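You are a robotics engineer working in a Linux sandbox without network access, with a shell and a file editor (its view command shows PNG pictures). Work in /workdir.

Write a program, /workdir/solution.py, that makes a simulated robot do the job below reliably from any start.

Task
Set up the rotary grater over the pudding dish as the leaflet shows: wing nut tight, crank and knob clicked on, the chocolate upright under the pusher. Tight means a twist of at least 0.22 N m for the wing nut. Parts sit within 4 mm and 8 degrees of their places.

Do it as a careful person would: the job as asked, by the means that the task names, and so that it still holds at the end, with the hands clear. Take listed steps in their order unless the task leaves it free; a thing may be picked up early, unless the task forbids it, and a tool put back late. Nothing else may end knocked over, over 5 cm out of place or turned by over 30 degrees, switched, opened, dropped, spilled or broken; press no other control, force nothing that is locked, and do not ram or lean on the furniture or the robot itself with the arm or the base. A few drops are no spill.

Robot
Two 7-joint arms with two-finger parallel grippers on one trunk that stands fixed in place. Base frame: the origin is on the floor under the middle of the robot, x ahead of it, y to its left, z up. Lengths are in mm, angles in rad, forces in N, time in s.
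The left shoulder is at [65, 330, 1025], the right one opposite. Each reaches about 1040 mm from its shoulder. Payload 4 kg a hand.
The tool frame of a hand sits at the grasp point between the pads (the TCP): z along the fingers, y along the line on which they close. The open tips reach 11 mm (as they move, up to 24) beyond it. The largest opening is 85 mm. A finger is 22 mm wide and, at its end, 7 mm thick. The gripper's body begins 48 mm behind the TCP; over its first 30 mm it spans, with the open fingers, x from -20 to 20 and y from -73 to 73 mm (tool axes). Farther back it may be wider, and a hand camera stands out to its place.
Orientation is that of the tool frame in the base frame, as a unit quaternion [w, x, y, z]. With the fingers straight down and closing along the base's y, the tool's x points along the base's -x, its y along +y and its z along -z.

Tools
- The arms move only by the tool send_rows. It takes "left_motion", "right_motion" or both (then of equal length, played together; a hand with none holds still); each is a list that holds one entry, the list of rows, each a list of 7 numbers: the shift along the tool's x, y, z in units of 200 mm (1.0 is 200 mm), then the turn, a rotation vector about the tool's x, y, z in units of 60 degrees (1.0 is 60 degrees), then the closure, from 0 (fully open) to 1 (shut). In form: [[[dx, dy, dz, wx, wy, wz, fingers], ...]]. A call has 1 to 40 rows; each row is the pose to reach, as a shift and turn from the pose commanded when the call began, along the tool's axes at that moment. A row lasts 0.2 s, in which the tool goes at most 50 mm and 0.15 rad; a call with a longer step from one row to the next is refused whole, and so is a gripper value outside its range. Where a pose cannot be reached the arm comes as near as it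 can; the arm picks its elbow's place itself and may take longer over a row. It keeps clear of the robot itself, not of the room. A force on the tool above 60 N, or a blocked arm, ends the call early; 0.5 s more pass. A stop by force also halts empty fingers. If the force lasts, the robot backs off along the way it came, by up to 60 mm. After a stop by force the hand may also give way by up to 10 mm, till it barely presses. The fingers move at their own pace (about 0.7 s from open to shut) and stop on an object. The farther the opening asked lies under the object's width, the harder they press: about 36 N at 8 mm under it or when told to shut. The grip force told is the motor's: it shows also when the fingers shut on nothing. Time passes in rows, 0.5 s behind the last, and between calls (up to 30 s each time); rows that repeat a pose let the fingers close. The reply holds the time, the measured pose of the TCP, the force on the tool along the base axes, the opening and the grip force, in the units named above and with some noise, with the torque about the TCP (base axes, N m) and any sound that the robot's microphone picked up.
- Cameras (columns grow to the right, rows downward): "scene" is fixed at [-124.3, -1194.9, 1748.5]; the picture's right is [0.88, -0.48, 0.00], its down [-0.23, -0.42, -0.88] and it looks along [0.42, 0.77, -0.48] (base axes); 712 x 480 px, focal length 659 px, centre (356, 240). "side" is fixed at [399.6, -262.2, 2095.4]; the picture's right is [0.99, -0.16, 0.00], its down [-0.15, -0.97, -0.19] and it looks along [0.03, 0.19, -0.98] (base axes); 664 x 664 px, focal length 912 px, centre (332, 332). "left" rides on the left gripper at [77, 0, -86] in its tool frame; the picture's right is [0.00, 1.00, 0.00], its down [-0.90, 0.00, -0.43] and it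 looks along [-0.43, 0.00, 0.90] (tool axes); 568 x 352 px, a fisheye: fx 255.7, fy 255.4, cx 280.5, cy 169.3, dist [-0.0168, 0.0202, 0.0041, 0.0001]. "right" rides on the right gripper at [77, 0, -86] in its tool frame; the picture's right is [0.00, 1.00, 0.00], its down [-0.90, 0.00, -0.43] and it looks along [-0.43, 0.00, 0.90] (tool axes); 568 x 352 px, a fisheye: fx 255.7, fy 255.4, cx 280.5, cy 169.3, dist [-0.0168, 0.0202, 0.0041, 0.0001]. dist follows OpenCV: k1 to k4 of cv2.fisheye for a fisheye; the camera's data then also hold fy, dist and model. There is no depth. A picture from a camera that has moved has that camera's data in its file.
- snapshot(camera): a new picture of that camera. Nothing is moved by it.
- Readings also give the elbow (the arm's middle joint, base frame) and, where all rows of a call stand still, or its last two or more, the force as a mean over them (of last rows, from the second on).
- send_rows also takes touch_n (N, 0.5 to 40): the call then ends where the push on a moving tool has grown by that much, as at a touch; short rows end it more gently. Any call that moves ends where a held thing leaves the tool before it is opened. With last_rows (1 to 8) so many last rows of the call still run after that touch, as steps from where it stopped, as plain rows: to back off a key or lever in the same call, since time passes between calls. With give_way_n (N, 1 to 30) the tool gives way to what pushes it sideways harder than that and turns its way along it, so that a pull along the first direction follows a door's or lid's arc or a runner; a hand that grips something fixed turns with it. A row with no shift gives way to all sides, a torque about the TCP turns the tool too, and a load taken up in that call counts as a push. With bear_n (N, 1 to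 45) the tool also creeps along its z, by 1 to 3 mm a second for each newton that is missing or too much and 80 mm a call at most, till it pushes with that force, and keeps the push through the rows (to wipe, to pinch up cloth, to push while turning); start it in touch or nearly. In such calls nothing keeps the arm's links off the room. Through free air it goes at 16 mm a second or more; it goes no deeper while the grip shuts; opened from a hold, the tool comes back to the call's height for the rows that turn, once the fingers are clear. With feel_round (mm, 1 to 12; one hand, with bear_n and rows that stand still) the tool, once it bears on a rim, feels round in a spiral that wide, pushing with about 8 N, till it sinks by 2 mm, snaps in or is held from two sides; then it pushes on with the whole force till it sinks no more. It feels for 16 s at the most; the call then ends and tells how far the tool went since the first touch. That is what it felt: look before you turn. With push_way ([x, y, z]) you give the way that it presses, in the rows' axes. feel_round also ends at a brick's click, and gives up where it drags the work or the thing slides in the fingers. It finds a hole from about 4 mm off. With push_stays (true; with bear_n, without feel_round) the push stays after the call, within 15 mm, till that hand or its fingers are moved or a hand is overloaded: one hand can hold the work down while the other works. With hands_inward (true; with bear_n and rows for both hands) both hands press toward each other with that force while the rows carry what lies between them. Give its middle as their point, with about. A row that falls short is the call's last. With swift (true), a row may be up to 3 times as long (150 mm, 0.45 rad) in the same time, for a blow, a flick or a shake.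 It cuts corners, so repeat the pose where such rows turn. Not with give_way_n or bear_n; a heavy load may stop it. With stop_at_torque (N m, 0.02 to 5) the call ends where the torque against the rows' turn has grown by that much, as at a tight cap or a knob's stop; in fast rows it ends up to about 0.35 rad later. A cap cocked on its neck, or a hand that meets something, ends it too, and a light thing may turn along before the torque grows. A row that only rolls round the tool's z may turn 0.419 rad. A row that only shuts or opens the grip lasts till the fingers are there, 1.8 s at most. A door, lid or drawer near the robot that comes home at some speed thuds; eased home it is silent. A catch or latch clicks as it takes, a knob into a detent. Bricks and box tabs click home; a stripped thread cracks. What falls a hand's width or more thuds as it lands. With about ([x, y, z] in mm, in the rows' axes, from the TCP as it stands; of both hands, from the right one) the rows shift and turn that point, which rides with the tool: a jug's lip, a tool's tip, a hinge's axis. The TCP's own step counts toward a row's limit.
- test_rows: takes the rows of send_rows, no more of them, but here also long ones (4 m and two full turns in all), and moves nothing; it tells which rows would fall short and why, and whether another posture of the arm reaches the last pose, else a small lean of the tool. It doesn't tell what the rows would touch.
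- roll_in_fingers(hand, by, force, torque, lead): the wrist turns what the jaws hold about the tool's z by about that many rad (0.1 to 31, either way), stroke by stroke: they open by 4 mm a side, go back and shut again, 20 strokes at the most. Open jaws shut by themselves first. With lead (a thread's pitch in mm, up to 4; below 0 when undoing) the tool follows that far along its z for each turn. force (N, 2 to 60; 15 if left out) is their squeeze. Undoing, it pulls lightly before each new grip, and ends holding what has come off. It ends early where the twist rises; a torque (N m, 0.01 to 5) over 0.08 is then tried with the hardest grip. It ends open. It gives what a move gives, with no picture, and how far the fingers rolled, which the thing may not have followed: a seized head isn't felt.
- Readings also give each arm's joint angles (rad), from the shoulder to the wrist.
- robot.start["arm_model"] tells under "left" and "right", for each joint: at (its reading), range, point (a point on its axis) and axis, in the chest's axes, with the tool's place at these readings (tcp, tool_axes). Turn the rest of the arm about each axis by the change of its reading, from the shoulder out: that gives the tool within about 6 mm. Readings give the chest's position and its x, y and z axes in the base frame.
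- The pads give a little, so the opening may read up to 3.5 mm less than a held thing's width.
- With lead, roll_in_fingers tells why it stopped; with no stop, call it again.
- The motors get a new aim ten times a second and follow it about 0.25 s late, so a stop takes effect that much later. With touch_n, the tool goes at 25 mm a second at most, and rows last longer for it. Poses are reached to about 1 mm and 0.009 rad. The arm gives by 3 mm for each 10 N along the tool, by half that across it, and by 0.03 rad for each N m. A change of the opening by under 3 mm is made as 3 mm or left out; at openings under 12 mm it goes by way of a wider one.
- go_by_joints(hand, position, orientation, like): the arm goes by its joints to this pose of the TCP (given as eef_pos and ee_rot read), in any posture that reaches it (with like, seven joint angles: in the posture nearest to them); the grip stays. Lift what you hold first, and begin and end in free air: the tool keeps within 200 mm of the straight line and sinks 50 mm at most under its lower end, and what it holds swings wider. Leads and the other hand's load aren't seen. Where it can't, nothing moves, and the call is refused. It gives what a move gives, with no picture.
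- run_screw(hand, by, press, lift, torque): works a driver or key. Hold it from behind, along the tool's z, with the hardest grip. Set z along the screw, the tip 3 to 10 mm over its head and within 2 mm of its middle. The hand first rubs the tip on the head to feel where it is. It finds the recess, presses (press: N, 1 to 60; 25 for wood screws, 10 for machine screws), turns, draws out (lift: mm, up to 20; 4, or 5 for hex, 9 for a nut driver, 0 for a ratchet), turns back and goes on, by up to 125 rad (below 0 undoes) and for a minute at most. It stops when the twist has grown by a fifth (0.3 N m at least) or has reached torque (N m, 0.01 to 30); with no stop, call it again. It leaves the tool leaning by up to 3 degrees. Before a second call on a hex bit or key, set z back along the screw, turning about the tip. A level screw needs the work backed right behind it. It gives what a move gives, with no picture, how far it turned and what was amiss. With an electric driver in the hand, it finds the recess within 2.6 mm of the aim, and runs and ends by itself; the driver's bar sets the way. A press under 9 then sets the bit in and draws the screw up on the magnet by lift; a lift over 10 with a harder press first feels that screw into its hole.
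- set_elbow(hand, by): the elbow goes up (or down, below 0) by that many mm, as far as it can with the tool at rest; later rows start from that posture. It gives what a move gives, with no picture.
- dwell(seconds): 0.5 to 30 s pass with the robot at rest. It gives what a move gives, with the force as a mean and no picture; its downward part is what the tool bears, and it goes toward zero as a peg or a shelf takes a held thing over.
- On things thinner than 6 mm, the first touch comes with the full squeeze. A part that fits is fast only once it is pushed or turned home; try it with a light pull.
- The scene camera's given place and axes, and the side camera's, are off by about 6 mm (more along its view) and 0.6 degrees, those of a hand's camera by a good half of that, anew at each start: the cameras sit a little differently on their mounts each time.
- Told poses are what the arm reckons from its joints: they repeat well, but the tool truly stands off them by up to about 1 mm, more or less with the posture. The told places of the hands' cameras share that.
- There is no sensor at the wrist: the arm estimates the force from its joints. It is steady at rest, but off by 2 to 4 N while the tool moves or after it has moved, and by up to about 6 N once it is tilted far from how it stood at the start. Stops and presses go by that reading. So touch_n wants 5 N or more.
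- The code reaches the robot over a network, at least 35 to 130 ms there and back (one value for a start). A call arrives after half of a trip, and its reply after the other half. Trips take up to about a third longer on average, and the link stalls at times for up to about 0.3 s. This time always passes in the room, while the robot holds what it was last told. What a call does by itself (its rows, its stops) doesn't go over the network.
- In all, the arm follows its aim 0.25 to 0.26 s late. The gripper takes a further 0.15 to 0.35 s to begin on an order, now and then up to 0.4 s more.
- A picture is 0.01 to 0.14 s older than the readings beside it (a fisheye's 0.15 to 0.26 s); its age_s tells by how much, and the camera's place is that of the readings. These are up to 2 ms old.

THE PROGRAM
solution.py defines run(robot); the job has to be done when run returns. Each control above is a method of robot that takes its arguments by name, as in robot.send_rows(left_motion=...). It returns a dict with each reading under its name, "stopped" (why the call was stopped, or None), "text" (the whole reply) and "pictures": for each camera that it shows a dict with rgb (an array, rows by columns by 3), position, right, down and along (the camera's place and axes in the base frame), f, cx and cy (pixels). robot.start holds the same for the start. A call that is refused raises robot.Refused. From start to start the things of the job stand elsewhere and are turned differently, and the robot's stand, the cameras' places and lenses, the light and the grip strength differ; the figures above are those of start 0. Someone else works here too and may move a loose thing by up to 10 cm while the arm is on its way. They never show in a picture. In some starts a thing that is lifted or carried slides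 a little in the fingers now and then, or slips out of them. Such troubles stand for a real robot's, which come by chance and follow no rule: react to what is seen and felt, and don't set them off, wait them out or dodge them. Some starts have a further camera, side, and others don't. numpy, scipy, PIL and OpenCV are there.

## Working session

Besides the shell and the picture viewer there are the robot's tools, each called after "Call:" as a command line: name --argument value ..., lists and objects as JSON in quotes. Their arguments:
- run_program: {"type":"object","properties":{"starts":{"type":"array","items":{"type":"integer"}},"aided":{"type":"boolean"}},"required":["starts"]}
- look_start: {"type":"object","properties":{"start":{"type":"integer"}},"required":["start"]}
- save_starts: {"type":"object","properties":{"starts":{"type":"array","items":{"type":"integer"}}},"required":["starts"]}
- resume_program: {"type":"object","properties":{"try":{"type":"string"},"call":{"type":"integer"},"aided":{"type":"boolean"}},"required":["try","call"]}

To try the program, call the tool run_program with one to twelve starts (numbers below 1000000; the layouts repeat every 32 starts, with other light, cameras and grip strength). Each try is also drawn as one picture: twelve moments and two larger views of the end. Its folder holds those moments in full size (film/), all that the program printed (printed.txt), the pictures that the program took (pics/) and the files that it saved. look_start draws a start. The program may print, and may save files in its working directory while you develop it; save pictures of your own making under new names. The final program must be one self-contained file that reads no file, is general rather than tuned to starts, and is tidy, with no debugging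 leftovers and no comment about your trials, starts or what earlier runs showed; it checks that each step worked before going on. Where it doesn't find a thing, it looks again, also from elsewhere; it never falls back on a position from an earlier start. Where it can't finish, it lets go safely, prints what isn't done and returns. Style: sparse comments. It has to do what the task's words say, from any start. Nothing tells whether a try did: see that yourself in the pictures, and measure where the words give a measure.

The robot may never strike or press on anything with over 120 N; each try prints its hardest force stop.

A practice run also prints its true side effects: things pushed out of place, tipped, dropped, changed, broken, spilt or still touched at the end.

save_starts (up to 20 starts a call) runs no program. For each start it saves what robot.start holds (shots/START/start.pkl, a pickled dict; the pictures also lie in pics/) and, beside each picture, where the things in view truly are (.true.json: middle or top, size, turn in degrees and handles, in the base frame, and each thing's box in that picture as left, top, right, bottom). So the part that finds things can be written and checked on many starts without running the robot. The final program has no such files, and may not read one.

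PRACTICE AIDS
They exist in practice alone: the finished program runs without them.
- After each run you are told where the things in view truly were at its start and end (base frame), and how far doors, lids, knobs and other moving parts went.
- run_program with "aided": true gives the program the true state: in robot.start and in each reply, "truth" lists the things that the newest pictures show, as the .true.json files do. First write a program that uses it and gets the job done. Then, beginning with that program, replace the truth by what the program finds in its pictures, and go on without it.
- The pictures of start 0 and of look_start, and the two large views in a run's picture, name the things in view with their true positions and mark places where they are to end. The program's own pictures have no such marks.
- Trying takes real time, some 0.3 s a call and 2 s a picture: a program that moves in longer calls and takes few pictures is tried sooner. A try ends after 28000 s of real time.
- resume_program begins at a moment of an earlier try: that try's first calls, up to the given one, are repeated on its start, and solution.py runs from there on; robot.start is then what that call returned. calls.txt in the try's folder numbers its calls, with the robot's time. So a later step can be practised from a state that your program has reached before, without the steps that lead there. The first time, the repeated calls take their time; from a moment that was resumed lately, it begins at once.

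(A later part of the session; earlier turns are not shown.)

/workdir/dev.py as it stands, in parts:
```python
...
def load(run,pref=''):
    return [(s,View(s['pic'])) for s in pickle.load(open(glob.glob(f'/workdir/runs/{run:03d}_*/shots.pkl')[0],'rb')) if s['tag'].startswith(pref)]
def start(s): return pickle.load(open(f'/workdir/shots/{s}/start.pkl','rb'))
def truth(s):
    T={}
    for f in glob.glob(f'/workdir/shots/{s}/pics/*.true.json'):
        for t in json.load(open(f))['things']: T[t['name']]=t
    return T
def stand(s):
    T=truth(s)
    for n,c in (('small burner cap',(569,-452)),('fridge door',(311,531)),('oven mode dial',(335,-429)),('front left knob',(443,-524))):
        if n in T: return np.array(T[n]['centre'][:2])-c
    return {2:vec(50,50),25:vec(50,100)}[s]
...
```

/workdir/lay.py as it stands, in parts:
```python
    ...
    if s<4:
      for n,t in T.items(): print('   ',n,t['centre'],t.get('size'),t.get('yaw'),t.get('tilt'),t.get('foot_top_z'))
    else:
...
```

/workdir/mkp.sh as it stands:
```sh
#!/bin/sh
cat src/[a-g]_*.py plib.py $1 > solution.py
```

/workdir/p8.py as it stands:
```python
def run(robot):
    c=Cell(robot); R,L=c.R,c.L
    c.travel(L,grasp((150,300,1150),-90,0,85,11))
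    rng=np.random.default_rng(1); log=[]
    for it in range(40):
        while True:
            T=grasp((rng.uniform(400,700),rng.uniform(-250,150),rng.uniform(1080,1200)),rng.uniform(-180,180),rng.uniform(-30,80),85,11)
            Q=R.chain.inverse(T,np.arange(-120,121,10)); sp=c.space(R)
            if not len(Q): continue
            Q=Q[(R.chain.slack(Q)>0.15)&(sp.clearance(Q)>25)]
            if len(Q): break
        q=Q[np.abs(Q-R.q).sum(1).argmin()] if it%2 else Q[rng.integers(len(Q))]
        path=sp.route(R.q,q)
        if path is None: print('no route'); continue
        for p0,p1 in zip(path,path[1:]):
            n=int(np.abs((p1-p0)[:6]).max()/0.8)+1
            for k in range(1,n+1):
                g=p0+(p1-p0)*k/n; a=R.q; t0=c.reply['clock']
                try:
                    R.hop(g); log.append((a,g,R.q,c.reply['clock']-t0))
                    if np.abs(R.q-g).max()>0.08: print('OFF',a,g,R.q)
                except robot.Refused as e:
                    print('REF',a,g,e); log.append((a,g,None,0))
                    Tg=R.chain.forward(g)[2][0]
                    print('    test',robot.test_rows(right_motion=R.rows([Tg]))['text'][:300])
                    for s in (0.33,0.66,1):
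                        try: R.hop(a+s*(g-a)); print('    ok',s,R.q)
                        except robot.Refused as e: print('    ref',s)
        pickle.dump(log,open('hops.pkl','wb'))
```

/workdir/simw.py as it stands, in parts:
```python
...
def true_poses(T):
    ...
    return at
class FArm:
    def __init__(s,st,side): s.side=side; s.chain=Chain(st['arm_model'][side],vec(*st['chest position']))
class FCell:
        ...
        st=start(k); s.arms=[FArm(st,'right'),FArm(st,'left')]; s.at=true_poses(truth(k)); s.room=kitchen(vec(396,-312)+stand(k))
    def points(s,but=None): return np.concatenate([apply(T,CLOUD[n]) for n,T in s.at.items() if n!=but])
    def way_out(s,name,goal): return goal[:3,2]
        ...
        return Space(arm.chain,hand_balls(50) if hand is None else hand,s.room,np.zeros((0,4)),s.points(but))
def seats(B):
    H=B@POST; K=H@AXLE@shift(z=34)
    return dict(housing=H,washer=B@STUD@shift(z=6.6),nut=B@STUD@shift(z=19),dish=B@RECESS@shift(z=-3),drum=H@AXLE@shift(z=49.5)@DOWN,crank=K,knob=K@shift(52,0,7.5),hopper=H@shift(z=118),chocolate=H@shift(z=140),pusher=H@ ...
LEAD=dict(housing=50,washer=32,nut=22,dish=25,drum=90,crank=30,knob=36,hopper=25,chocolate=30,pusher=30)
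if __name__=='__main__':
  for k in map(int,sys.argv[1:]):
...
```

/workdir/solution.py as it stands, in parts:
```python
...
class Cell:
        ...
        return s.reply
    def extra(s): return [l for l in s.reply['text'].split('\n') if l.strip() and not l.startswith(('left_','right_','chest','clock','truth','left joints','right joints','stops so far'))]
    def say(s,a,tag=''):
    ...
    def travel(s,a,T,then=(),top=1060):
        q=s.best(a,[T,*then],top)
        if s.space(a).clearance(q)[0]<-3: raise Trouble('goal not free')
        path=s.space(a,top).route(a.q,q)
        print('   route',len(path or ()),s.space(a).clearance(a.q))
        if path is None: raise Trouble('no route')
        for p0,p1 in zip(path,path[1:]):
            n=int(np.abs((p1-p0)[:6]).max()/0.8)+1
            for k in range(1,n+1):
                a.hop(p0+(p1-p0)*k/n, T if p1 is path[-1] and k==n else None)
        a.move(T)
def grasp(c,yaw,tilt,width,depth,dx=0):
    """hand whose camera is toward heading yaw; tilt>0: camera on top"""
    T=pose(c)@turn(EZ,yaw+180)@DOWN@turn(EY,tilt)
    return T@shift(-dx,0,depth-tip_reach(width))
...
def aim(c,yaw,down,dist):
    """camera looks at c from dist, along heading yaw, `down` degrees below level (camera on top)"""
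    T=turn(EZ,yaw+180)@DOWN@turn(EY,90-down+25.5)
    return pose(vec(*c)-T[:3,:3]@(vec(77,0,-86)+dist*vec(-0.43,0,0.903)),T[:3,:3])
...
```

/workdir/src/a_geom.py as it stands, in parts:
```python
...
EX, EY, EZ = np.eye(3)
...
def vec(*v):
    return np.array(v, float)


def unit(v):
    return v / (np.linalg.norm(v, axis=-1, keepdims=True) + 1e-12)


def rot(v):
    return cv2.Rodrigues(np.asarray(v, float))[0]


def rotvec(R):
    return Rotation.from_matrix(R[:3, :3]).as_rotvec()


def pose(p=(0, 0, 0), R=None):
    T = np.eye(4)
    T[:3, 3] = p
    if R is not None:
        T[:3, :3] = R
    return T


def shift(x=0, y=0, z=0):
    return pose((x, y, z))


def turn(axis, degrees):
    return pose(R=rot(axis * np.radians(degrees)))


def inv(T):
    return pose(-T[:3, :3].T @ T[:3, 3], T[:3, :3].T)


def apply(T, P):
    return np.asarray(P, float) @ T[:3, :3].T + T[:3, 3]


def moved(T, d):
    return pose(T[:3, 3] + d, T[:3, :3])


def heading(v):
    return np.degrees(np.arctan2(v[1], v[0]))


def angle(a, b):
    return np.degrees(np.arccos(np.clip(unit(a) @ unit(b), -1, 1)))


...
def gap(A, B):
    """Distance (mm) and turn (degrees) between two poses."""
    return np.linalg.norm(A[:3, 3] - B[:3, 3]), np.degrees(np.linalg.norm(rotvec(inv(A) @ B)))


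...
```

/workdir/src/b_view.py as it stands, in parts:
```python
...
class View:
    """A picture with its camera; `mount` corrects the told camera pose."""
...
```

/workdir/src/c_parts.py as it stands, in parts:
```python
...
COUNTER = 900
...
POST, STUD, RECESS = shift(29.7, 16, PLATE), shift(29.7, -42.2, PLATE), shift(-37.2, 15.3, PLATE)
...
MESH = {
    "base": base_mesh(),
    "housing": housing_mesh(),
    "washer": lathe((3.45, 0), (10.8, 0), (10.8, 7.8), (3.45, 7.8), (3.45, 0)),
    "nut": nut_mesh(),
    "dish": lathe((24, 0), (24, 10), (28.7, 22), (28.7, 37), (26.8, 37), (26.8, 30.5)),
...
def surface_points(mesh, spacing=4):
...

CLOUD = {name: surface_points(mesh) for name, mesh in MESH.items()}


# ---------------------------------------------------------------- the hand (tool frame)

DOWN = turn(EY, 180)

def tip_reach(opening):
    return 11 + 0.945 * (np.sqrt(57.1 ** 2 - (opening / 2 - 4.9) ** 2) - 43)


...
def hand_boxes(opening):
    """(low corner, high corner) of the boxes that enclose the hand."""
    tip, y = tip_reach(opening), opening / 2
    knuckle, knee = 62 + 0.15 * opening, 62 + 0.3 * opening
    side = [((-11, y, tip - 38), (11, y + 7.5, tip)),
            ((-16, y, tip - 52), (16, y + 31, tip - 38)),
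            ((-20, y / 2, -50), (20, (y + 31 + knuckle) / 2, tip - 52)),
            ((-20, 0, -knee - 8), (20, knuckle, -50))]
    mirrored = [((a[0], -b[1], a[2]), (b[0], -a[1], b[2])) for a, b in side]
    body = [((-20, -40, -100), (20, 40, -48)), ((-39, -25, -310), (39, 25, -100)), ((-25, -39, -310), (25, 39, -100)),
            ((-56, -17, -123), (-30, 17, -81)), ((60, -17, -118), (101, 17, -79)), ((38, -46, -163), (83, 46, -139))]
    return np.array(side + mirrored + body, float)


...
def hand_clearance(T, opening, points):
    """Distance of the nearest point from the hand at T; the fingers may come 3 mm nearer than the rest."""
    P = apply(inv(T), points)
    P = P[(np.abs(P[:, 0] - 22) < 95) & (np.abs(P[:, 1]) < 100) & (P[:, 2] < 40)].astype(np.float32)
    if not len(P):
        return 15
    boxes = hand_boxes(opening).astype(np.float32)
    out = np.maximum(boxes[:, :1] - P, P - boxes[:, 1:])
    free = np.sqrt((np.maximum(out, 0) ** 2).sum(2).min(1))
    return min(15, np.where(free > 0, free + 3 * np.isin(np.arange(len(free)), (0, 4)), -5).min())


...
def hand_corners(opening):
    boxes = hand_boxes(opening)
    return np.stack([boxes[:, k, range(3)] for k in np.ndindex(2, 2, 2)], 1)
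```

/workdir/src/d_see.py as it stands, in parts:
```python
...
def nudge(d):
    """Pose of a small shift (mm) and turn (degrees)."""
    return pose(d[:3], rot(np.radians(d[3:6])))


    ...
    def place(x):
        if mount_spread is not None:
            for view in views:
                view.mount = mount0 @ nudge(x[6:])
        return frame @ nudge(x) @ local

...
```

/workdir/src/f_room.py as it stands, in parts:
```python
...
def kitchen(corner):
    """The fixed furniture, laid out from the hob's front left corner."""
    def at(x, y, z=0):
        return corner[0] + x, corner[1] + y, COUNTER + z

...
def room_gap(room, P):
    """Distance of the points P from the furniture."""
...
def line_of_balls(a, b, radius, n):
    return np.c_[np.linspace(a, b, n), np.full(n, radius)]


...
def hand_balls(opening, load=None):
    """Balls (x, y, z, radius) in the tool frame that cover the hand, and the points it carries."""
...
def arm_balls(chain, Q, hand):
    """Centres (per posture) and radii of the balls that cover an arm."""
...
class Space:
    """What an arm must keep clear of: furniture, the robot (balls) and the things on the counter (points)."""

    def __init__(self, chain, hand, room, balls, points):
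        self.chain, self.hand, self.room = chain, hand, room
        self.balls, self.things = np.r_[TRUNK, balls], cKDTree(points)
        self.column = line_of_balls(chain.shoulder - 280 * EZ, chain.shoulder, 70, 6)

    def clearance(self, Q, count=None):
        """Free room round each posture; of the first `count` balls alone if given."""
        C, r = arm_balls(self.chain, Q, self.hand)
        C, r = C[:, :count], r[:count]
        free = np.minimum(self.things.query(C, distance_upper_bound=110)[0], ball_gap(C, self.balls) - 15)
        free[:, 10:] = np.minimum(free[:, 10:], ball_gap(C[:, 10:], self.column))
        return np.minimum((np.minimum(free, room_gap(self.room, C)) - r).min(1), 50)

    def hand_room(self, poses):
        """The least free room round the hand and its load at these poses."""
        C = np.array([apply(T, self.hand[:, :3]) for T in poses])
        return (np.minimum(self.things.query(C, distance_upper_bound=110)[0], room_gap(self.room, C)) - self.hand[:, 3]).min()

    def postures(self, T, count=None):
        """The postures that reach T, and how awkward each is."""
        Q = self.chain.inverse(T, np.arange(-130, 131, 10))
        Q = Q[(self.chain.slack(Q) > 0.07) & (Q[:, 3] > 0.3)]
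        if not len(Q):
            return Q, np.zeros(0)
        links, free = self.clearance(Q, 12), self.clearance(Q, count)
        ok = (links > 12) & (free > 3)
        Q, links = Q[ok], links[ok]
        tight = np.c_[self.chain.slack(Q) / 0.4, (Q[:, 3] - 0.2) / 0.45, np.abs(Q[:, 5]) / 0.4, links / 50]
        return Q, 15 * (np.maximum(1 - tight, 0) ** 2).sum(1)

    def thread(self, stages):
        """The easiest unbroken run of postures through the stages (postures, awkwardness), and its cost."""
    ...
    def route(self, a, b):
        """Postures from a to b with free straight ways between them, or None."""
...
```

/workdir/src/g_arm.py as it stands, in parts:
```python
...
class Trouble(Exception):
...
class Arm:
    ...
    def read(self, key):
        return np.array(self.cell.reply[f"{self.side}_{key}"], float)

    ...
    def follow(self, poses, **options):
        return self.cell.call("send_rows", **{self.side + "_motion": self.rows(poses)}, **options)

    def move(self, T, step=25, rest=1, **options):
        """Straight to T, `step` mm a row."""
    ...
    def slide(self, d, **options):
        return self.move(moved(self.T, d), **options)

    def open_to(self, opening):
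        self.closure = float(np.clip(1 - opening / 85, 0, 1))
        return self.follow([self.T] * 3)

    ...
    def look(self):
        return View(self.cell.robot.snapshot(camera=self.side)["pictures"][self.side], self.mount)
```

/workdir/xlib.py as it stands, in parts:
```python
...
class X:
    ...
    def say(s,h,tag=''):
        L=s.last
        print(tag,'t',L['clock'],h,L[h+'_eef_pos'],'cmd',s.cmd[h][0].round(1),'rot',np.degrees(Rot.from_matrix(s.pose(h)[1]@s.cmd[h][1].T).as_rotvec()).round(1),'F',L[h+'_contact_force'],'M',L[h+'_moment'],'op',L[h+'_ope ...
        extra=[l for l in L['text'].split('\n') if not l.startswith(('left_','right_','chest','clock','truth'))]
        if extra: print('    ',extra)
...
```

```bash
cd /workdir && cat > src/h_plan.py <<'E'


# ---------------------------------------------------------------- ways to take a part and bring it to its place

def spins(n):
    return [turn(EZ, 360 * k / n) for k in range(n)]


SPINS = {name: spins(n) for name, n in dict(housing=1, washer=24, nut=2, dish=24, drum=24, crank=1, knob=24,
                                            hopper=2, chocolate=4, pusher=2).items()}
ALIKE = SPINS | {name: SPINS[name] + [T @ shift(z=height) @ DOWN for T in SPINS[name]]
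                 for name, height in (("washer", 7.8), ("chocolate", 30))}

# heading of the closing line, width, height of the hold, how far the pads may reach under it, cost
PINCHES = {
    "housing": [(90, 37.2, 122, 9, 0), (0, 42.2, 124, 5, 10), (90, 56, 89.7, 15, 20), (90, 32, 42, 15, 20), (0, 32, 42, 15, 20)],
    "washer": [(0, 21.6, 5.5, 4.2, 0)],
    "nut": [(90, 16, 6, 4.7, 0), (0, 34, 13, 9, 12)],
    "dish": [(0, 57.4, 29, 10, 0)],
    "drum": [(0, 52.6, 90, 11, 0)],
    "crank": [(90, 25, 11, 9.5, 0)] + [(a, 25, 13.5, 5, 5) for a in (0, 30, 60, 120, 150)],
    "knob": [(0, 20.6, 14, 12, 0)],
    "hopper": [(90, 42.3, 29, 12, 0), (0, 47.3, 29, 12, 0)],
    "chocolate": [(0, 22.2, 25, 5, 0)],
    "pusher": [(90, 26.6, 29, 6, 0), (0, 31.2, 29, 6, 0)],
}
PLAY = 12

Goal = namedtuple("Goal", "pose out cost")
Plan = namedtuple("Plan", "cost arm name width held pick goal poses postures")


def pinch(across, tilt, width, height, room):
    """The tool's pose in a part's frame; a tilt above 0 brings the hand's camera over the part."""
    down = vec(-np.sin(np.radians(tilt)), 0, np.cos(np.radians(tilt)))
    tip = tip_reach(width)
    middle, corner = vec(0, 0, tip - 9), vec(-11 * np.clip(tilt / 20, -1, 1), 0, tip)
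    reach = 11 * abs(down[0]) + 9 * max(down[2], 0)
    spot = middle
    if abs(tilt) < 80 and reach > room:
        spot = middle + (corner - middle) * min(1, (reach - room) / ((corner - middle) @ down))
    return shift(z=height) @ turn(EZ, across + 90) @ DOWN @ turn(EY, tilt) @ pose(-spot)


def lean(T):
    return angle(T[:3, 2], -EZ)


def awkward(T, free):
    """Cost of a tool pose with so much room round the hand: leaning, with the camera low, or in a tight spot."""
    return 0.06 * lean(T) + 8 * max(0, -T[2, 0]) + 60 / max(free - 3, 0.5) - 5


def upward(T):
    return [moved(T, h * EZ) for h in (0, 20, 45, 75)]


def way_in(T, out):
    return [T, T @ shift(z=-30), moved(T, out / 2)] + upward(moved(T, out))[:3]


class Planner:
    """Plans for one part among the things `at` their poses."""

    def __init__(self, cell, name, at):
        self.cell, self.name, self.start = cell, name, at[name]
        self.others = cloud({k: T for k, T in at.items() if k != name})
        self.loose = cKDTree(cloud({k: T for k, T in at.items() if k != name and k in cell.loose}))
        self.walls = {k: v for k, v in cell.room.items() if k != "counter"}
        self.bare = {arm: cell.space(arm, self.others, hand_balls(50), alone=True) for arm in cell.arms}
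        self.known = {}

    def reachable(self, T):
        wrist = T[:3, 3] - self.cell.arms[0].chain.hand * T[:3, 2]
        return any(np.linalg.norm(wrist - arm.chain.shoulder) < arm.chain.upper + arm.chain.fore for arm in self.cell.arms)

    def room_for(self, poses, opening):
        if not self.reachable(poses[0]):
            return 0
        corners = np.array([apply(T, hand_corners(opening)[2:]) for T in poses])
        free = min(room_gap(self.walls, corners).min() - 8, corners[..., 2].min() - COUNTER + 1)
        for T in poses:
            if free > 4:
                free = min(free, hand_clearance(T, opening, self.others))
        return free

    def picks(self, G, width):
        """(cost, tool pose, the part in the tool's frame) for the pinch G on each like side of the part."""
        own = apply(self.start, CLOUD[self.name])
        for S in ALIKE[self.name]:
            T = self.start @ S @ G
            if T[2, 2] > -0.3 or abs(T[2, 1]) > 0.13:
                continue
            back = max(0, COUNTER + 1.2 - apply(T, hand_corners(width)[:2])[..., 2].min()) / -T[2, 2]
            T = T @ shift(z=-back)
            free = self.room_for(upward(T), width + PLAY) if back < 7 else 0
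            if free > 4 and min(hand_clearance(A, width + PLAY, own) for A in upward(T)[:2]) > 3:
                yield awkward(T, free) + back, T, inv(G @ shift(z=-round(back, 1)))

    def places(self, held, width, goals):
        for goal in goals:
            T = goal.pose @ inv(held)
            free = self.room_for(way_in(T, goal.out), width + PLAY - 3) if T[2, 2] < -0.03 else 0
            if free > 4:
                yield awkward(T, free) + goal.cost, goal

    def open_to_part(self, goal):
        swept = [apply(moved(goal.pose, s * goal.out), CLOUD[self.name]) for s in (0, 0.5, 1)]
        return self.loose.query(np.concatenate(swept), distance_upper_bound=7)[0].min() > 6

    def options(self, goals):
        goals, found = [goal for goal in goals if self.open_to_part(goal)], []
        for across, width, height, room, cost in PINCHES[self.name] if goals else ():
            for flip in (0, 180) if len(SPINS[self.name]) == 1 else (0,):
                for tilt in range(-170, 171, 10):
                    places = {}
                    for pick_cost, T, held in self.picks(pinch(across + flip, tilt, width, height, room), width):
                        key = tuple(held[:3, 3].round())
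                        if key not in places:
                            places[key] = list(self.places(held, width, goals))
                        for c, goal in places[key]:
                            turned = 3 - np.trace((T @ held)[:3, :3].T @ goal.pose[:3, :3])
                            found.append((cost + pick_cost + c + turned, width, T, held, goal))
        return sorted(found, key=lambda option: option[0])

    def carry(self, space, pick, held, goal, long_way):
        """Tool poses that lift the part, take it low across the other things and bring it before its place."""
        first, last = moved(pick @ held, 40 * EZ), moved(goal.pose, goal.out)
        spin, way = rotvec(last @ inv(first)), last[:3, 3] - first[:3, 3]
        if long_way:
            spin = spin - 2 * np.pi * unit(spin)
        n = int(max(np.linalg.norm(way) / 70, np.linalg.norm(spin) / 0.45)) + 1
        line = [pose(first[:3, 3] + s * way, rot(s * spin) @ first[:3, :3]) @ inv(held) for s in np.linspace(0, 1, 3 * n + 1)]
        lifts = np.arange(0, 221, 20)
        free = space.hand_room([moved(T, h * EZ) for T in line for h in lifts]).reshape(len(line), -1) > 7
        stretches = [free[max(k - 3, 0):k + 4].all(0) for k in range(0, len(line), 3)]
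        if not all(s.any() for s in stretches):
            return None
        return [moved(T, lifts[s.argmax()] * EZ) for T, s in zip(line[::3], stretches)] + [line[-1]]

    def stage(self, arm, T):
        key = arm.side, T.round(1).tobytes()
        if key not in self.known:
            self.known[key] = self.bare[arm].postures(T, 14)
        return self.known[key]

    def best(self, goals, also=None):
        """The easiest plan that brings the part to one of the goals, or None."""
        best, tries = None, 0
        for cost, width, pick, held, goal in self.options(goals):
            if tries > 120 or best and (cost > best.cost or tries > 10):
                break
            for arm in self.cell.arms:
                ends = [self.stage(arm, pick)]
                if len(ends[0][0]):
                    ends.append(self.stage(arm, goal.pose @ inv(held)))
                if not len(ends[-1][0]) or best and cost + sum(c.min() for _, c in ends) > best.cost:
                    continue
                tries += 1
                space = self.cell.space(arm, self.others, hand_balls(width, apply(held, CLOUD[self.name])), alone=True)
                for long_way in (False, True) if gap(pick @ held, goal.pose)[1] > 100 else (False,):
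                    poses = self.carry(space, pick, held, goal, long_way)
                    if poses is None:
                        continue
                    stages = [space.postures(T) for T in poses[:-1]] + [self.stage(arm, poses[-1])]
                    postures, effort = space.thread([ends[0], *stages, ends[1]])
                    plan = Plan(cost + effort, arm, self.name, width, held, pick, goal, poses, postures)
                    if plan.cost < (best.cost if best else np.inf) and (also is None or also(plan)):
                        best = plan
        return best


def in_the_way(plan, at):
    """The things, nearest first, that the plan's hand or part comes close to."""
    poses = upward(plan.pick) + way_in(plan.goal.pose @ inv(plan.held), plan.goal.out)
    swept = cKDTree(np.concatenate([apply(T @ plan.held, CLOUD[plan.name]) for T in poses[4:]]))
    free = {}
    for name, T in at.items():
        P = apply(T, CLOUD[name])
        free[name] = min(swept.query(P)[0].min() - 2, *(hand_clearance(A, plan.width + PLAY, P) for A in poses))
    return sorted((name for name in free if free[name] < 8), key=free.get)
E
python - <<'E'
s=open('src/c_parts.py').read()
s=s.replace('''    return np.array(side + mirrored + body, float)''','''    return np.array([b for pair in zip(side, mirrored) for b in pair] + body, float)''')
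s=s.replace("(low corner, high corner) of the boxes that enclose the hand.","(low corner, high corner) of the boxes that enclose the hand, the fingers first.")
s=s.replace("3 * np.isin(np.arange(len(free)), (0, 4))","3 * (np.arange(len(free)) < 2)")
s=s.replace('''CLOUD = {name: surface_points(mesh) for name, mesh in MESH.items()}
''','''CLOUD = {name: surface_points(mesh) for name, mesh in MESH.items()}


def cloud(at):
    return np.concatenate([np.zeros((1, 3))] + [apply(T, CLOUD[name]) for name, T in at.items()])
''')
open('src/c_parts.py','w').write(s)
s=open('src/f_room.py').read()
s=s.replace('''"""The least free room round the hand and its load at these poses."""''','''"""Free room round the hand and its load at each of these poses."""''')
s=s.replace("room_gap(self.room, C)) - self.hand[:, 3]).min()","room_gap(self.room, C)) - self.hand[:, 3]).min(1)")
s=s.replace("self.things.query(C, distance_upper_bound=110)[0], room_gap(self.room, C)) - self.hand","self.things.query(C, distance_upper_bound=55)[0], room_gap(self.room, C)) - self.hand")
s=s.replace('''        links, free = self.clearance(Q, 12), self.clearance(Q, count)
        ok = (links > 12) & (free > 3)
        Q, links = Q[ok], links[ok]
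''','''        free = self.room_round(Q, count)
        ok = (free[:, :12].min(1) > 12) & (free.min(1) > 3)
        Q, links = Q[ok], free[ok, :12].min(1)
''')
s=s.replace('''    def clearance(self, Q, count=None):
        """Free room round each posture; of the first `count` balls alone if given."""
''','''    def room_round(self, Q, count=None):
        """Free room round each ball of each posture; of the first `count` balls alone if given."""
''')
s=s.replace('''        return np.minimum((np.minimum(free, room_gap(self.room, C)) - r).min(1), 50)
''','''        return np.minimum(np.minimum(free, room_gap(self.room, C)) - r, 50)

    def clearance(self, Q):
        return self.room_round(Q).min(1)
''')
s=s.replace("def __init__(self, chain, hand, room, balls, points):","def __init__(self, chain, hand, room, balls, points):")
open('src/f_room.py','w').write(s)
s=open('simw.py').read()
a=s.index("    def points(s,but"); b=s.index("def seats")
s=s[:a]+'''        s.loose=set(SPINS)
    def space(s,arm,points,hand,alone=False):
        return Space(arm.chain,hand,s.room,np.zeros((0,4)),points)
'''+s[b:]
a=s.index("if __name__")
s=s[:a]+'''def goals(n,G): return [Goal(G@A,G[:3,2]*LEAD[n],0) for A in (spins(24) if n=='nut' else SPINS[n])]
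def show(p):
    E=p.goal.pose@inv(p.held)
    return f'{p.name} {p.arm.side[0]} c{p.cost:.0f} w{p.width:.0f} lean {lean(p.pick):.0f}/{lean(E):.0f}{"u" if E[2,0]<-0.2 else ""}'
if __name__=='__main__':
  for k in map(int,sys.argv[1:]):
    c=FCell(k); out=[]; t=time.time()
    for n,G in seats(c.at['base']).items():
        p=Planner(c,n,c.at).best(goals(n,G))
        if p is None:
            p=Planner(c,n,{k:T for k,T in c.at.items() if k==n or k not in c.loose}).best(goals(n,G))
            out.append(f'**{n} NONE**' if p is None else f'**{n} blocked by {in_the_way(p,{k:c.at[k] for k in c.loose if k!=n})}**')
        elif p.cost>30: out.append(show(p))
        else: out.append(n[:3]+p.arm.side[0].upper())
        c.at[n]=G; c.loose.discard(n)
    print('==',k,stand(k),round(heading(c.at['base'][:3,0])),f'{time.time()-t:.0f}s',' | '.join(out),flush=True)
'''
open('simw.py','w').write(s)
E
export OMP_NUM_THREADS=1 OPENBLAS_NUM_THREADS=1; (./py simw.py $(seq 0 2 31) > v/o1.txt 2>&1 &  ./py simw.py $(seq 1 2 31) > v/o2.txt 2>&1; wait); cat v/o1.txt v/o2.txt | sort -k2 -n
```

```text
== 0 [0. 0.] -90 21s houR | wasR | nutR | disL | druL | **crank NONE** | **knob blocked by ['pusher']** | hopR | choR | pusR
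== 1 [ 50. -50.] -91 25s houL | wasL | nutL | disL | druL | craR | knoR | hopR | choR | pusR
== 2 [50. 50.] -90 34s houL | wasR | nutR | disL | drum l c44 w53 lean 0/15 | craR | knoR | hopR | chocolate l c34 w22 lean 30/30 | pusR
== 3 [ 50. 100.] -95 19s houL | wasR | nutR | disL | druL | craR | **knob NONE** | hopL | choL | pusR
== 4 [100.  50.] -98 21s houL | wasL | nutR | disL | **drum NONE** | craR | **knob NONE** | hopR | choR | pusR
== 5 [  0. 150.] -84 19s houR | wasR | nutL | disL | druL | crank r c36 w25 lean 30/76u | knoR | hopL | choL | pusL
== 6 [100. 100.] -87 18s houL | wasR | nutL | disL | **drum NONE** | craR | knoR | **hopper NONE** | choL | pusR
== 7 [ 50. 100.] -84 27s houL | wasR | **nut NONE** | disL | druL | craR | knoR | hopR | chocolate l c48 w22 lean 10/10 | pusR
== 8 [50.  0.] -89 28s houL | wasL | nutR | disL | **drum NONE** | craR | knoR | hopR | choR | pusR
== 9 [0. 0.] -88 25s houR | wasR | nutR | disL | druL | craR | knoR | hopR | choR | pusR
== 10 [ 0. 50.] -90 18s houR | wasR | nutL | disL | drum l c40 w53 lean 0/30 | craR | **knob blocked by ['pusher']** | hopR | choR | pusR
== 11 [ 0. 50.] -89 18s houR | washer l c33 w22 lean 20/20u | nutL | disL | druL | craR | **knob blocked by ['pusher']** | hopL | choR | pusR
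== 12 [  0. 150.] -90 19s houL | wasL | nutR | disL | druL | craR | knoR | hopL | choL | pusL
== 13 [ 0. 50.] -90 18s houR | wasR | nutL | disL | druL | crank r c32 w25 lean 20/80 | **knob NONE** | hopR | choL | pusR
== 14 [50. 50.] -90 25s houL | wasR | nutL | disL | druL | craR | **knob NONE** | hopL | choR | pusR
== 15 [ 0. 50.] -89 19s houL | wasR | nutR | disL | drum l c44 w53 lean 10/10 | craR | knoR | hopR | choR | pusR
== 16 [ 0. 50.] -94 17s houL | wasR | nutR | disL | druL | **crank NONE** | knoR | hopL | choR | pusR
== 17 [ 0. 50.] -88 20s houL | wasR | nutR | disL | **drum NONE** | craR | **knob blocked by ['pusher']** | hopL | choR | pusR
== 18 [100. -50.] -90 15s houR | wasR | nutR | dish l c30 w57 lean 30/30 | **drum NONE** | craR | **knob NONE** | hopR | choR | pusR
== 19 [ 0. 50.] -90 23s houL | wasL | nutR | disL | druL | craR | **knob NONE** | hopR | chocolate r c35 w22 lean 10/10 | pusR
== 20 [ 50. 150.] -87 21s houL | wasR | nutR | disL | druL | craR | knoR | hopL | choL | pusL
== 21 [ 0. 50.] -100 23s houR | wasR | nutL | disL | drum l c35 w53 lean 0/30 | craR | **knob NONE** | hopR | choR | pusR
== 22 [ 0. 50.] -89 20s houR | wasL | nutR | disL | druL | craR | knoR | hopR | choR | pusR
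== 23 [ 0. 50.] 96 46s houL | **washer NONE** | nut r c33 w16 lean 40/40 | disR | drum l c30 w53 lean 0/60 | **crank NONE** | knob r c45 w21 lean 26/77 | hopL | choL | pusR
== 24 [ 50. 100.] -90 21s houR | wasR | nutR | disL | **drum NONE** | craR | **knob NONE** | hopR | choL | pusL
== 25 [ 50. 100.] -92 24s houL | wasR | nutR | disL | drum l c32 w53 lean 10/10 | craR | knoR | hopL | choL | pusL
== 26 [  0. 100.] -4 15s houL | wasR | nutR | disL | **drum NONE** | **crank NONE** | **knob blocked by ['hopper', 'chocolate']** | hopL | choL | pusR
== 27 [50. 50.] -90 20s houL | wasR | nutR | disL | druL | craR | knoR | hopR | choR | pusL
== 28 [ 50. 100.] -86 21s houL | wasR | nutL | disL | drum l c30 w53 lean 0/30 | craR | knoR | hopR | choL | pusher l c54 w27 lean 40/40
== 29 [  0. -50.] -75 16s houR | wasL | nutR | disL | druR | crank r c44 w25 lean 10/80 | **knob NONE** | hopR | choR | pusR
== 30 [  0. 150.] -91 21s houL | wasR | nutR | disL | druL | craR | **knob NONE** | hopL | choL | pusL
== 31 [  0. 100.] 85 39s houL | **washer blocked by ['drum', 'crank', 'pusher']** | nut l c30 w16 lean 10/10 | disR | drum l c37 w53 lean 0/60 | **crank NONE** | **knob NONE** | hopL | choL | pusL
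```

```bash
cd /workdir && python - <<'E'
s=open('src/h_plan.py').read()
s=s.replace('''            if T[2, 2] > -0.3 or abs(T[2, 1]) > 0.13:
                continue
            back = max(0, COUNTER + 1.2 - apply(T, hand_corners(width)[:2])[..., 2].min()) / -T[2, 2]
''','''            if T[2, 2] > -0.3 or abs(T[2, 1]) > 0.72:
                continue
            tips = np.r_[hand_corners(width)[:2], hand_corners(width + PLAY)[:2]]
            back = max(0, COUNTER + 1.2 - apply(T, tips)[..., 2].min()) / -T[2, 2]
''')
s=s.replace("yield awkward(T, free) + back, T,","yield awkward(T, free) + back + 10 * T[2, 1] ** 2, T,")
open('src/h_plan.py','w').write(s)
E
cat > v/t5.py <<'E'
from simw import *
from collections import Counter
for a in sys.argv[1:]:
    k,n=a.split(':'); k=int(k)
    c=FCell(k); S=seats(c.at['base'])
    for m in S:
        if m==n: break
        c.at[m]=S[m]; c.loose.discard(m)
    P=Planner(c,n,c.at); G=goals(n,S[n]); O=P.options(G); why=Counter()
    npk=npl=0
    for across,width,height,room,cost in PINCHES[n]:
        for flip in (0,180):
            for tilt in range(-170,171,10):
                g=pinch(across+flip,tilt,width,height,room); npk+=len(list(P.picks(g,width))); npl+=len(list(P.places(inv(g),width,G)))
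    for cost,width,pick,held,goal in O[:400]:
        for arm in c.arms:
            a,b=len(P.stage(arm,pick)[0]),len(P.stage(arm,goal.pose@inv(held))[0])
            why[arm.side[0]+(' pick' if not a else '')+(' place' if not b else '')]+=1
    p=P.best(G)
    print(k,n,c.at[n][:3,3].round(),'picks',npk,'places',npl,'options',len(O),dict(why),p and show(p))
E
./py v/t5.py 4:drum 6:drum 8:drum 17:drum 18:drum 24:drum 26:drum 6:hopper 7:nut 3:knob 4:knob 13:knob 14:knob 18:knob 19:knob 21:knob 24:knob 29:knob 30:knob 31:knob 23:washer 23:crank 26:crank 31:crank 16:crank; ./py -c "
from simw import *
c=FCell(0); ch=c.arms[0].chain; print(ch.upper,ch.fore,ch.hand,ch.shoulder)"
```

```text
4 drum [722.   6. 929.] picks 44 places 60 options 48 {'r pick place': 12, 'l pick': 20, 'l pick place': 4, 'r pick': 36, 'l': 24} drum l c20 w53 lean 18/10
6 drum [775.  89. 929.] picks 20 places 76 options 36 {'r pick place': 10, 'l': 24, 'r pick': 26, 'l pick': 12} drum l c20 w53 lean 18/10
8 drum [695. -44. 929.] picks 48 places 84 options 84 {'r pick': 62, 'l pick': 52, 'r pick place': 8, 'l pick place': 4, 'l': 24, 'r': 14, 'l place': 4} drum l c20 w53 lean 18/10
17 drum [657.   4. 929.] picks 28 places 82 options 40 {'r pick': 22, 'l pick': 10, 'l': 28, 'r': 14, 'r pick place': 4, 'l place': 2} drum l c20 w53 lean 18/10
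18 drum [672.  29. 929.] picks 24 places 52 options 0 {} None
24 drum [716.  98. 929.] picks 20 places 60 options 28 {'r pick place': 6, 'l': 28, 'r pick': 22} drum l c22 w53 lean 15/30
26 drum [639.  49. 929.] picks 20 places 284 options 16 {'r pick': 14, 'l': 14, 'r pick place': 2, 'l place': 2} drum l c39 w53 lean 15/30
6 hopper [745.  -9. 900.] picks 4 places 76 options 2 {'r pick': 2, 'l pick': 2} None
7 nut [658.  25. 900.] picks 14 places 332 options 24 {'r': 24, 'l pick': 24} None
3 knob [605.  86. 911.] picks 18 places 104 options 0 {} None
4 knob [ 658. -161.  911.] picks 16 places 98 options 0 {} None
13 knob [ 500. -197.  911.] picks 46 places 98 options 0 {} None
14 knob [632. -45. 911.] picks 12 places 94 options 0 {} None
18 knob [ 620. -224.  911.] picks 20 places 118 options 0 {} None
19 knob [ 459. -144.  911.] picks 50 places 132 options 0 {} None
21 knob [576. -79. 911.] picks 36 places 48 options 11 {'r pick': 11, 'l place': 9, 'l': 2} None
24 knob [605. 181. 911.] picks 36 places 132 options 0 {} None
29 knob [ 618. -146.  911.] picks 44 places 98 options 0 {} None
30 knob [419. 347. 911.] picks 0 places 62 options 0 {} None
31 knob [ 400. -103.  911.] picks 38 places 0 options 0 {} None
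23 washer [409. -72. 900.] picks 382 places 42 options 326 {'r place': 221, 'l place': 160, 'l pick place': 57, 'l': 97, 'r': 103, 'l pick': 12, 'r pick place': 1, 'r pick': 1} None
23 crank [ 578. -162.  900.] picks 95 places 24 options 0 {} None
26 crank [ 459. -160.  900.] picks 101 places 27 options 1 {'r': 1, 'l place': 1} None
31 crank [ 584. -155.  900.] picks 93 places 7 options 0 {} None
16 crank [671. -81. 900.] picks 40 places 76 options 1 {'r pick': 1, 'l pick place': 1} None
420.733493024821 314.3087097375046 309.5000694698224 [  60.1 -330.  1024.7]
```

```bash
cd /workdir && cat > v/t6.py <<'E'
from simw import *
for a in sys.argv[1:]:
    k,n=a.split(':'); k=int(k)
    c=FCell(k); S=seats(c.at['base'])
    for m in S:
        if m==n: break
        c.at[m]=S[m]; c.loose.discard(m)
    P=Planner(c,n,c.at); G=goals(n,S[n]); O=P.options(G); cnt=0
    for cost,width,pick,held,goal in O[:400]:
        for arm in c.arms:
            e=[P.stage(arm,pick),P.stage(arm,goal.pose@inv(held))]
            if len(e[0][0]) and len(e[1][0]) and cnt<8:
                cnt+=1
                space=c.space(arm,P.others,hand_balls(width,apply(held,CLOUD[n])))
                for lw in (0,1):
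                    poses=P.carry(space,pick,held,goal,lw)
                    print(k,n,arm.side,round(cost),lw,round(gap(pick@held,goal.pose)[1]),len(e[0][0]),len(e[1][0]),poses and [(int(T[2,3]-900),len(space.postures(T)[0])) for T in poses])
E
./py v/t6.py 7:nut 23:washer
```

```text
7 nut right 20 0 108 86 66 [(149, 0), (193, 73), (197, 55), (200, 57), (204, 60), (208, 55), (88, 64)]
7 nut right 20 1 108 86 66 [(69, 0), (71, 0), (73, 0), (195, 0), (197, 0), (198, 0), (200, 0), (202, 0), (204, 54), (206, 71), (188, 54), (88, 64)]
7 nut right 21 0 93 86 64 [(149, 0), (194, 62), (198, 53), (203, 61), (208, 55), (88, 64)]
7 nut right 21 1 93 86 64 [(69, 0), (71, 0), (72, 0), (194, 0), (196, 0), (198, 0), (199, 0), (201, 0), (203, 46), (205, 66), (206, 66), (188, 59), (88, 64)]
7 nut right 22 0 123 86 66 [(149, 0), (193, 65), (197, 56), (200, 63), (204, 61), (208, 66), (88, 66)]
7 nut right 22 1 123 86 66 [(69, 0), (71, 0), (73, 0), (195, 0), (197, 0), (198, 0), (200, 0), (202, 0), (204, 38), (206, 62), (188, 70), (88, 66)]
7 nut right 25 0 108 86 66 [(149, 0), (193, 73), (197, 55), (200, 57), (204, 58), (208, 55), (88, 64)]
7 nut right 25 1 108 86 66 [(69, 0), (71, 0), (73, 0), (195, 0), (197, 0), (198, 0), (200, 0), (202, 0), (204, 54), (206, 71), (188, 54), (88, 64)]
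7 nut right 26 0 93 86 64 [(149, 0), (194, 62), (198, 53), (203, 59), (208, 55), (88, 64)]
7 nut right 26 1 93 86 64 [(69, 0), (71, 0), (72, 0), (194, 0), (196, 0), (198, 0), (199, 0), (201, 0), (203, 46), (205, 66), (206, 66), (188, 59), (88, 64)]
7 nut right 27 0 123 86 66 [(149, 0), (193, 65), (197, 56), (200, 60), (204, 61), (208, 66), (88, 66)]
7 nut right 27 1 123 86 66 [(69, 0), (71, 0), (73, 0), (195, 0), (197, 0), (198, 0), (200, 0), (202, 0), (204, 38), (206, 62), (188, 70), (88, 66)]
7 nut right 29 0 108 63 56 [(149, 0), (193, 57), (197, 62), (200, 75), (204, 63), (208, 50), (88, 56)]
7 nut right 29 1 108 63 56 [(69, 30), (71, 0), (73, 0), (195, 0), (197, 0), (199, 0), (200, 0), (202, 0), (204, 60), (206, 77), (188, 46), (88, 56)]
7 nut right 29 0 93 63 54 [(149, 0), (194, 57), (199, 67), (203, 72), (208, 51), (88, 53)]
7 nut right 29 1 93 63 54 [(69, 30), (71, 0), (72, 0), (194, 0), (196, 0), (198, 0), (199, 0), (201, 0), (203, 48), (205, 70), (206, 54), (188, 52), (88, 53)]
23 washer left 21 0 27 26 16 [(147, 0), (193, 0), (198, 0), (204, 0), (84, 0)]
23 washer left 21 1 27 26 16 [(67, 24), (68, 35), (70, 39), (71, 54), (72, 56), (194, 46), (195, 38), (196, 40), (197, 37), (199, 32), (200, 22), (201, 12), (202, 0), (184, 0), (84, 0)]
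23 washer left 22 0 72 43 16 [(127, 0), (193, 0), (198, 0), (204, 0), (84, 0)]
23 washer left 22 1 72 43 16 [(67, 35), (69, 52), (70, 56), (71, 54), (173, 44), (194, 37), (195, 39), (197, 37), (198, 32), (200, 22), (201, 14), (202, 0), (184, 0), (84, 0)]
23 washer left 23 0 3 30 16 [(147, 19), (193, 0), (198, 0), (204, 0), (84, 0)]
23 washer left 23 1 3 30 16 [(127, 21), (128, 24), (130, 28), (131, 34), (152, 38), (173, 42), (194, 42), (195, 40), (197, 44), (198, 46), (199, 0), (200, 0), (201, 0), (203, 0), (184, 0), (84, 0)]
23 washer left 23 0 42 32 16 [(147, 0), (193, 0), (198, 0), (204, 0), (84, 0)]
23 washer left 23 1 42 32 16 [(67, 27), (68, 32), (70, 50), (71, 56), (172, 54), (194, 48), (195, 36), (196, 38), (197, 37), (199, 32), (200, 22), (201, 12), (202, 0), (184, 0), (84, 0)]
23 washer left 23 0 57 39 16 [(147, 0), (193, 0), (198, 0), (204, 0), (84, 0)]
23 washer left 23 1 57 39 16 [(67, 35), (69, 41), (70, 58), (71, 56), (173, 50), (194, 38), (195, 37), (197, 37), (198, 32), (200, 22), (201, 12), (202, 0), (184, 0), (84, 0)]
23 washer left 23 0 87 47 16 [(67, 44), (191, 0), (195, 0), (200, 0), (204, 0), (84, 0)]
23 washer left 23 1 87 47 16 [(67, 44), (69, 58), (70, 58), (152, 40), (193, 30), (195, 39), (196, 37), (198, 32), (199, 22), (201, 14), (202, 0), (204, 0), (84, 0)]
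23 washer right 23 0 12 57 32 [(147, 50), (193, 21), (198, 0), (204, 0), (84, 0)]
23 washer right 23 1 12 57 32 [(67, 58), (68, 67), (70, 71), (71, 70), (72, 76), (193, 75), (194, 57), (195, 59), (197, 62), (198, 44), (199, 0), (200, 0), (201, 0), (203, 0), (164, 0), (84, 0)]
23 washer left 23 0 12 26 12 [(147, 0), (193, 0), (198, 0), (204, 0), (84, 0)]
23 washer left 23 1 12 26 12 [(67, 24), (68, 35), (70, 36), (71, 55), (72, 58), (193, 48), (194, 42), (195, 42), (197, 40), (198, 32), (199, 28), (200, 16), (201, 2), (203, 0), (164, 0), (84, 0)]
```

```bash
cd /workdir && cat > plib.py <<'E'

# ---- physics-test helpers (dev only)
import pickle,json,glob
np.set_printoptions(precision=2,suppress=True,linewidth=200)
_s=open('/workdir/simw.py').read(); exec(_s[_s.index('NAMES='):_s.index('class FArm')]); exec(_s[_s.index('def seats'):_s.index('if __name__')])
def truth(s):
    T={}
    for f in glob.glob(f'/workdir/shots/{s}/pics/*.true.json'):
        for t in json.load(open(f))['things']: T[t['name']]=t
    return T
class Cell:
    def __init__(s,robot,k=0,off=(0,0)):
        s.robot=robot; s.reply=dict(robot.start); s.shots=[]; s.n=0
        if 'arm_model' not in s.reply: s.reply['arm_model']=pickle.load(open(f'/workdir/shots/{k}/start.pkl','rb'))['arm_model']
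        s.L,s.R=Arm(s,'left'),Arm(s,'right'); s.arms=[s.R,s.L]; s.room=kitchen(vec(396,-312)+off); s.at=true_poses(truth(k)); s.loose=set(SPINS)
        if k==0: s.at.update(P0); s.R.mount=nudge(vec(1.52,-1.6,-0.31,-0.04,0.1,-0.77))
        for a in (s.L,s.R):
            if a.read('grip_force')>5: a.closure=1.
    def call(s,name,**kw):
        s.reply=getattr(s.robot,name)(**kw); s.n+=1
        ex=s.extra()
        if s.reply['stopped'] or ex: print('  !',s.n,name,ex)
        return s.reply
    def extra(s): return [l for l in s.reply['text'].split('\n') if l.strip() and not l.startswith(('left_','right_','chest','clock','truth','left joints','right joints','stops so far'))]
    def say(s,a,tag=''):
        print(s.n,tag,'t',s.reply['clock'],a.side,a.T[:3,3],'z',a.T[:3,2],'F',a.force,'M',a.moment,'op',a.opening,a.read('grip_force'))
    def snap(s,a,tag=''):
        cam=a if isinstance(a,str) else a.side
        r=s.robot.snapshot(camera=cam); s.n+=1; s.truth={t['name']:t for t in r.get('truth') or []}
        s.shots.append(dict(tag=tag,cam=cam,pic=r['pictures'][cam],truth=r.get('truth'),left=s.L.T,right=s.R.T,op=(s.L.opening,s.R.opening)))
        pickle.dump(s.shots,open('shots.pkl','wb'))
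        return View(r['pictures'][cam],None if isinstance(a,str) else a.mount)
    def tr(s,*names):
        for k,t in s.truth.items():
            if any(k.endswith(n) for n in names): print('    truth',k,t['centre'],t.get('yaw'),t.get('tilt'),{q:w for q,w in t.items() if q not in('name','centre','yaw','tilt','size','box','foot_top_z')})
    def space(s,a,points=None,hand=None,alone=False):
        o=s.L if a is s.R else s.R
        balls=line_of_balls(o.chain.shoulder-280*EZ,o.chain.shoulder,70,6)
        if not alone:
            C,r=arm_balls(o.chain,o.q,hand_balls(o.opening)); balls=np.r_[np.c_[C[0],r],balls]
        if hand is None: hand=hand_balls(a.opening,apply(a.held,CLOUD[a.holds]) if a.holds else None)
        if points is None: points=cloud({n:T for n,T in s.at.items() if n not in (s.L.holds,s.R.holds)})
        return Space(a.chain,hand,s.room,balls,points)
    def hop(s,a,q,T=None,depth=0):
        try: a.hop(q,T)
        except s.robot.Refused:
            if depth>2: raise
            s.hop(a,a.q+0.45*(q-a.q),None,depth+1); s.hop(a,q,T,depth+1)
    def travel(s,a,T,q=None,then=()):
        sp=s.space(a)
        if q is None:
            st=[sp.postures(A,14) for A in (T,*then)]
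            if not len(st[0][0]): raise Trouble('goal not free')
            st[0]=(st[0][0],st[0][1]+2*np.linalg.norm(st[0][0]-a.q,axis=1)); q=sp.thread(st)[0][0]
        path=sp.route(a.q,q)
        if path is None: raise Trouble('no route')
        for p0,p1 in zip(path,path[1:]):
            n=int(np.abs((p1-p0)[:6]).max()/0.8)+1
            for k in range(1,n+1):
                s.hop(a,p0+(p1-p0)*k/n, T if p1 is path[-1] and k==n else None)
        a.move(T)
    def park(s,a):
        s.travel(a,grasp((150,300 if a is s.L else -300,1150),-90 if a is s.L else 90,0,85,11))
    def take(s,p):
        a=p.arm; print(show(p)); s.park(s.L if a is s.R else s.R)
        a.open_to(p.width+PLAY); s.travel(a,p.poses[0],p.postures[1]); s.snap(a,p.name+'_pre')
        a.move(moved(p.pick,12*EZ)); a.move(p.pick,step=5); a.open_to(0); s.say(a,'grip'); a.holds,a.held=p.name,inv(a.T)@s.at[p.name]
        a.move(p.poses[0],step=15); s.snap(a,p.name+'_lift')
        for T,q in zip(p.poses[1:],p.postures[2:]): s.hop(a,q,T)
        a.move(moved(p.goal.pose@inv(a.held),p.goal.out)); s.snap(a,p.name+'_hover'); s.say(a,'hover')
    def drop(s,a):
        s.at[a.holds]=a.T@a.held; a.open_to(a.opening+10); s.snap(a,a.holds+'_open'); s.tr(a.holds); a.move(a.T@shift(z=-30)); a.slide(40*EZ); s.snap(a,a.holds+'_left'); s.tr(a.holds); a.holds=None
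def grasp(c,yaw,tilt,width,depth,dx=0):
    """hand whose camera is toward heading yaw; tilt>0: camera on top"""
    T=pose(c)@turn(EZ,yaw+180)@DOWN@turn(EY,tilt)
    return T@shift(-dx,0,depth-tip_reach(width))
P0=dict(base=pose((498.4,-32.4,900))@turn(EZ,-89.8),housing=pose((443.7,141.1,900))@turn(EZ,-53.3),hopper=pose((488,-253.7,900))@turn(EZ,-101.7),chocolate=pose((402.5,-68.2,900))@turn(EZ,-31),
 washer=pose((652,-74.3,900)),pusher=pose((517.1,-161.2,900))@turn(EZ,-102.8),crank=pose((592,-92,900))@turn(EZ,-72),nut=pose((418.3,-202.4,900))@turn(EZ,-115.7),dish=pose((563.3,151.2,900)),
 knob=pose((578.8,-226.1,911.5))@turn(EZ,43)@turn(EY,86)@shift(z=-17.5),drum=pose((612,45,929))@turn(EZ,101)@turn(EY,90)@shift(z=-48))
def aim(c,yaw,down,dist):
    """camera looks at c from dist, along heading yaw, `down` degrees below level (camera on top)"""
    T=turn(EZ,yaw+180)@DOWN@turn(EY,90-down+25.5)
    return pose(vec(*c)-T[:3,:3]@(vec(77,0,-86)+dist*vec(-0.43,0,0.903)),T[:3,:3])
E
cat > p10.py <<'E'
def run(robot):
    c=Cell(robot,23,(0,50)); R,L=c.R,c.L
    c.park(L); B=c.at['base']
    G=grasp(apply(B@POST,(0,0,5)),96,0,22,0)
    R.open_to(45); c.travel(R,moved(G,100*EZ),then=[G,G@turn(EZ,45),G@turn(EZ,90),G@turn(EZ,135),G@turn(EZ,180)]); R.move(G,step=10); c.say(R,'at'); R.open_to(0); c.say(R,'grip')
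    for k in range(4): R.slide(3*EZ,rest=3); c.say(R,'lift'); c.snap(R,'b'); c.tr('base')
    R.slide(70*EZ,step=10,rest=3); c.say(R,'up'); c.snap('scene','b'); c.tr('base')
    mid=moved(B,82*EZ); held=inv(R.T)@mid
    R.follow([mid@turn(EZ,-a)@inv(held) for a in np.linspace(0,180,37)[1:]]); c.say(R,'turned'); c.snap('scene','b'); c.tr('base')
    R.slide(-82*EZ,step=8,touch_n=25); c.say(R,'down'); R.open_to(45); R.slide(100*EZ); c.snap(R,'b'); c.tr('base')
E
./mkp.sh p10.py 2>/dev/null; sed -i 's/\[a-g\]/[a-h]/' mkp.sh; ./mkp.sh p10.py
```

```text
(no output)
```

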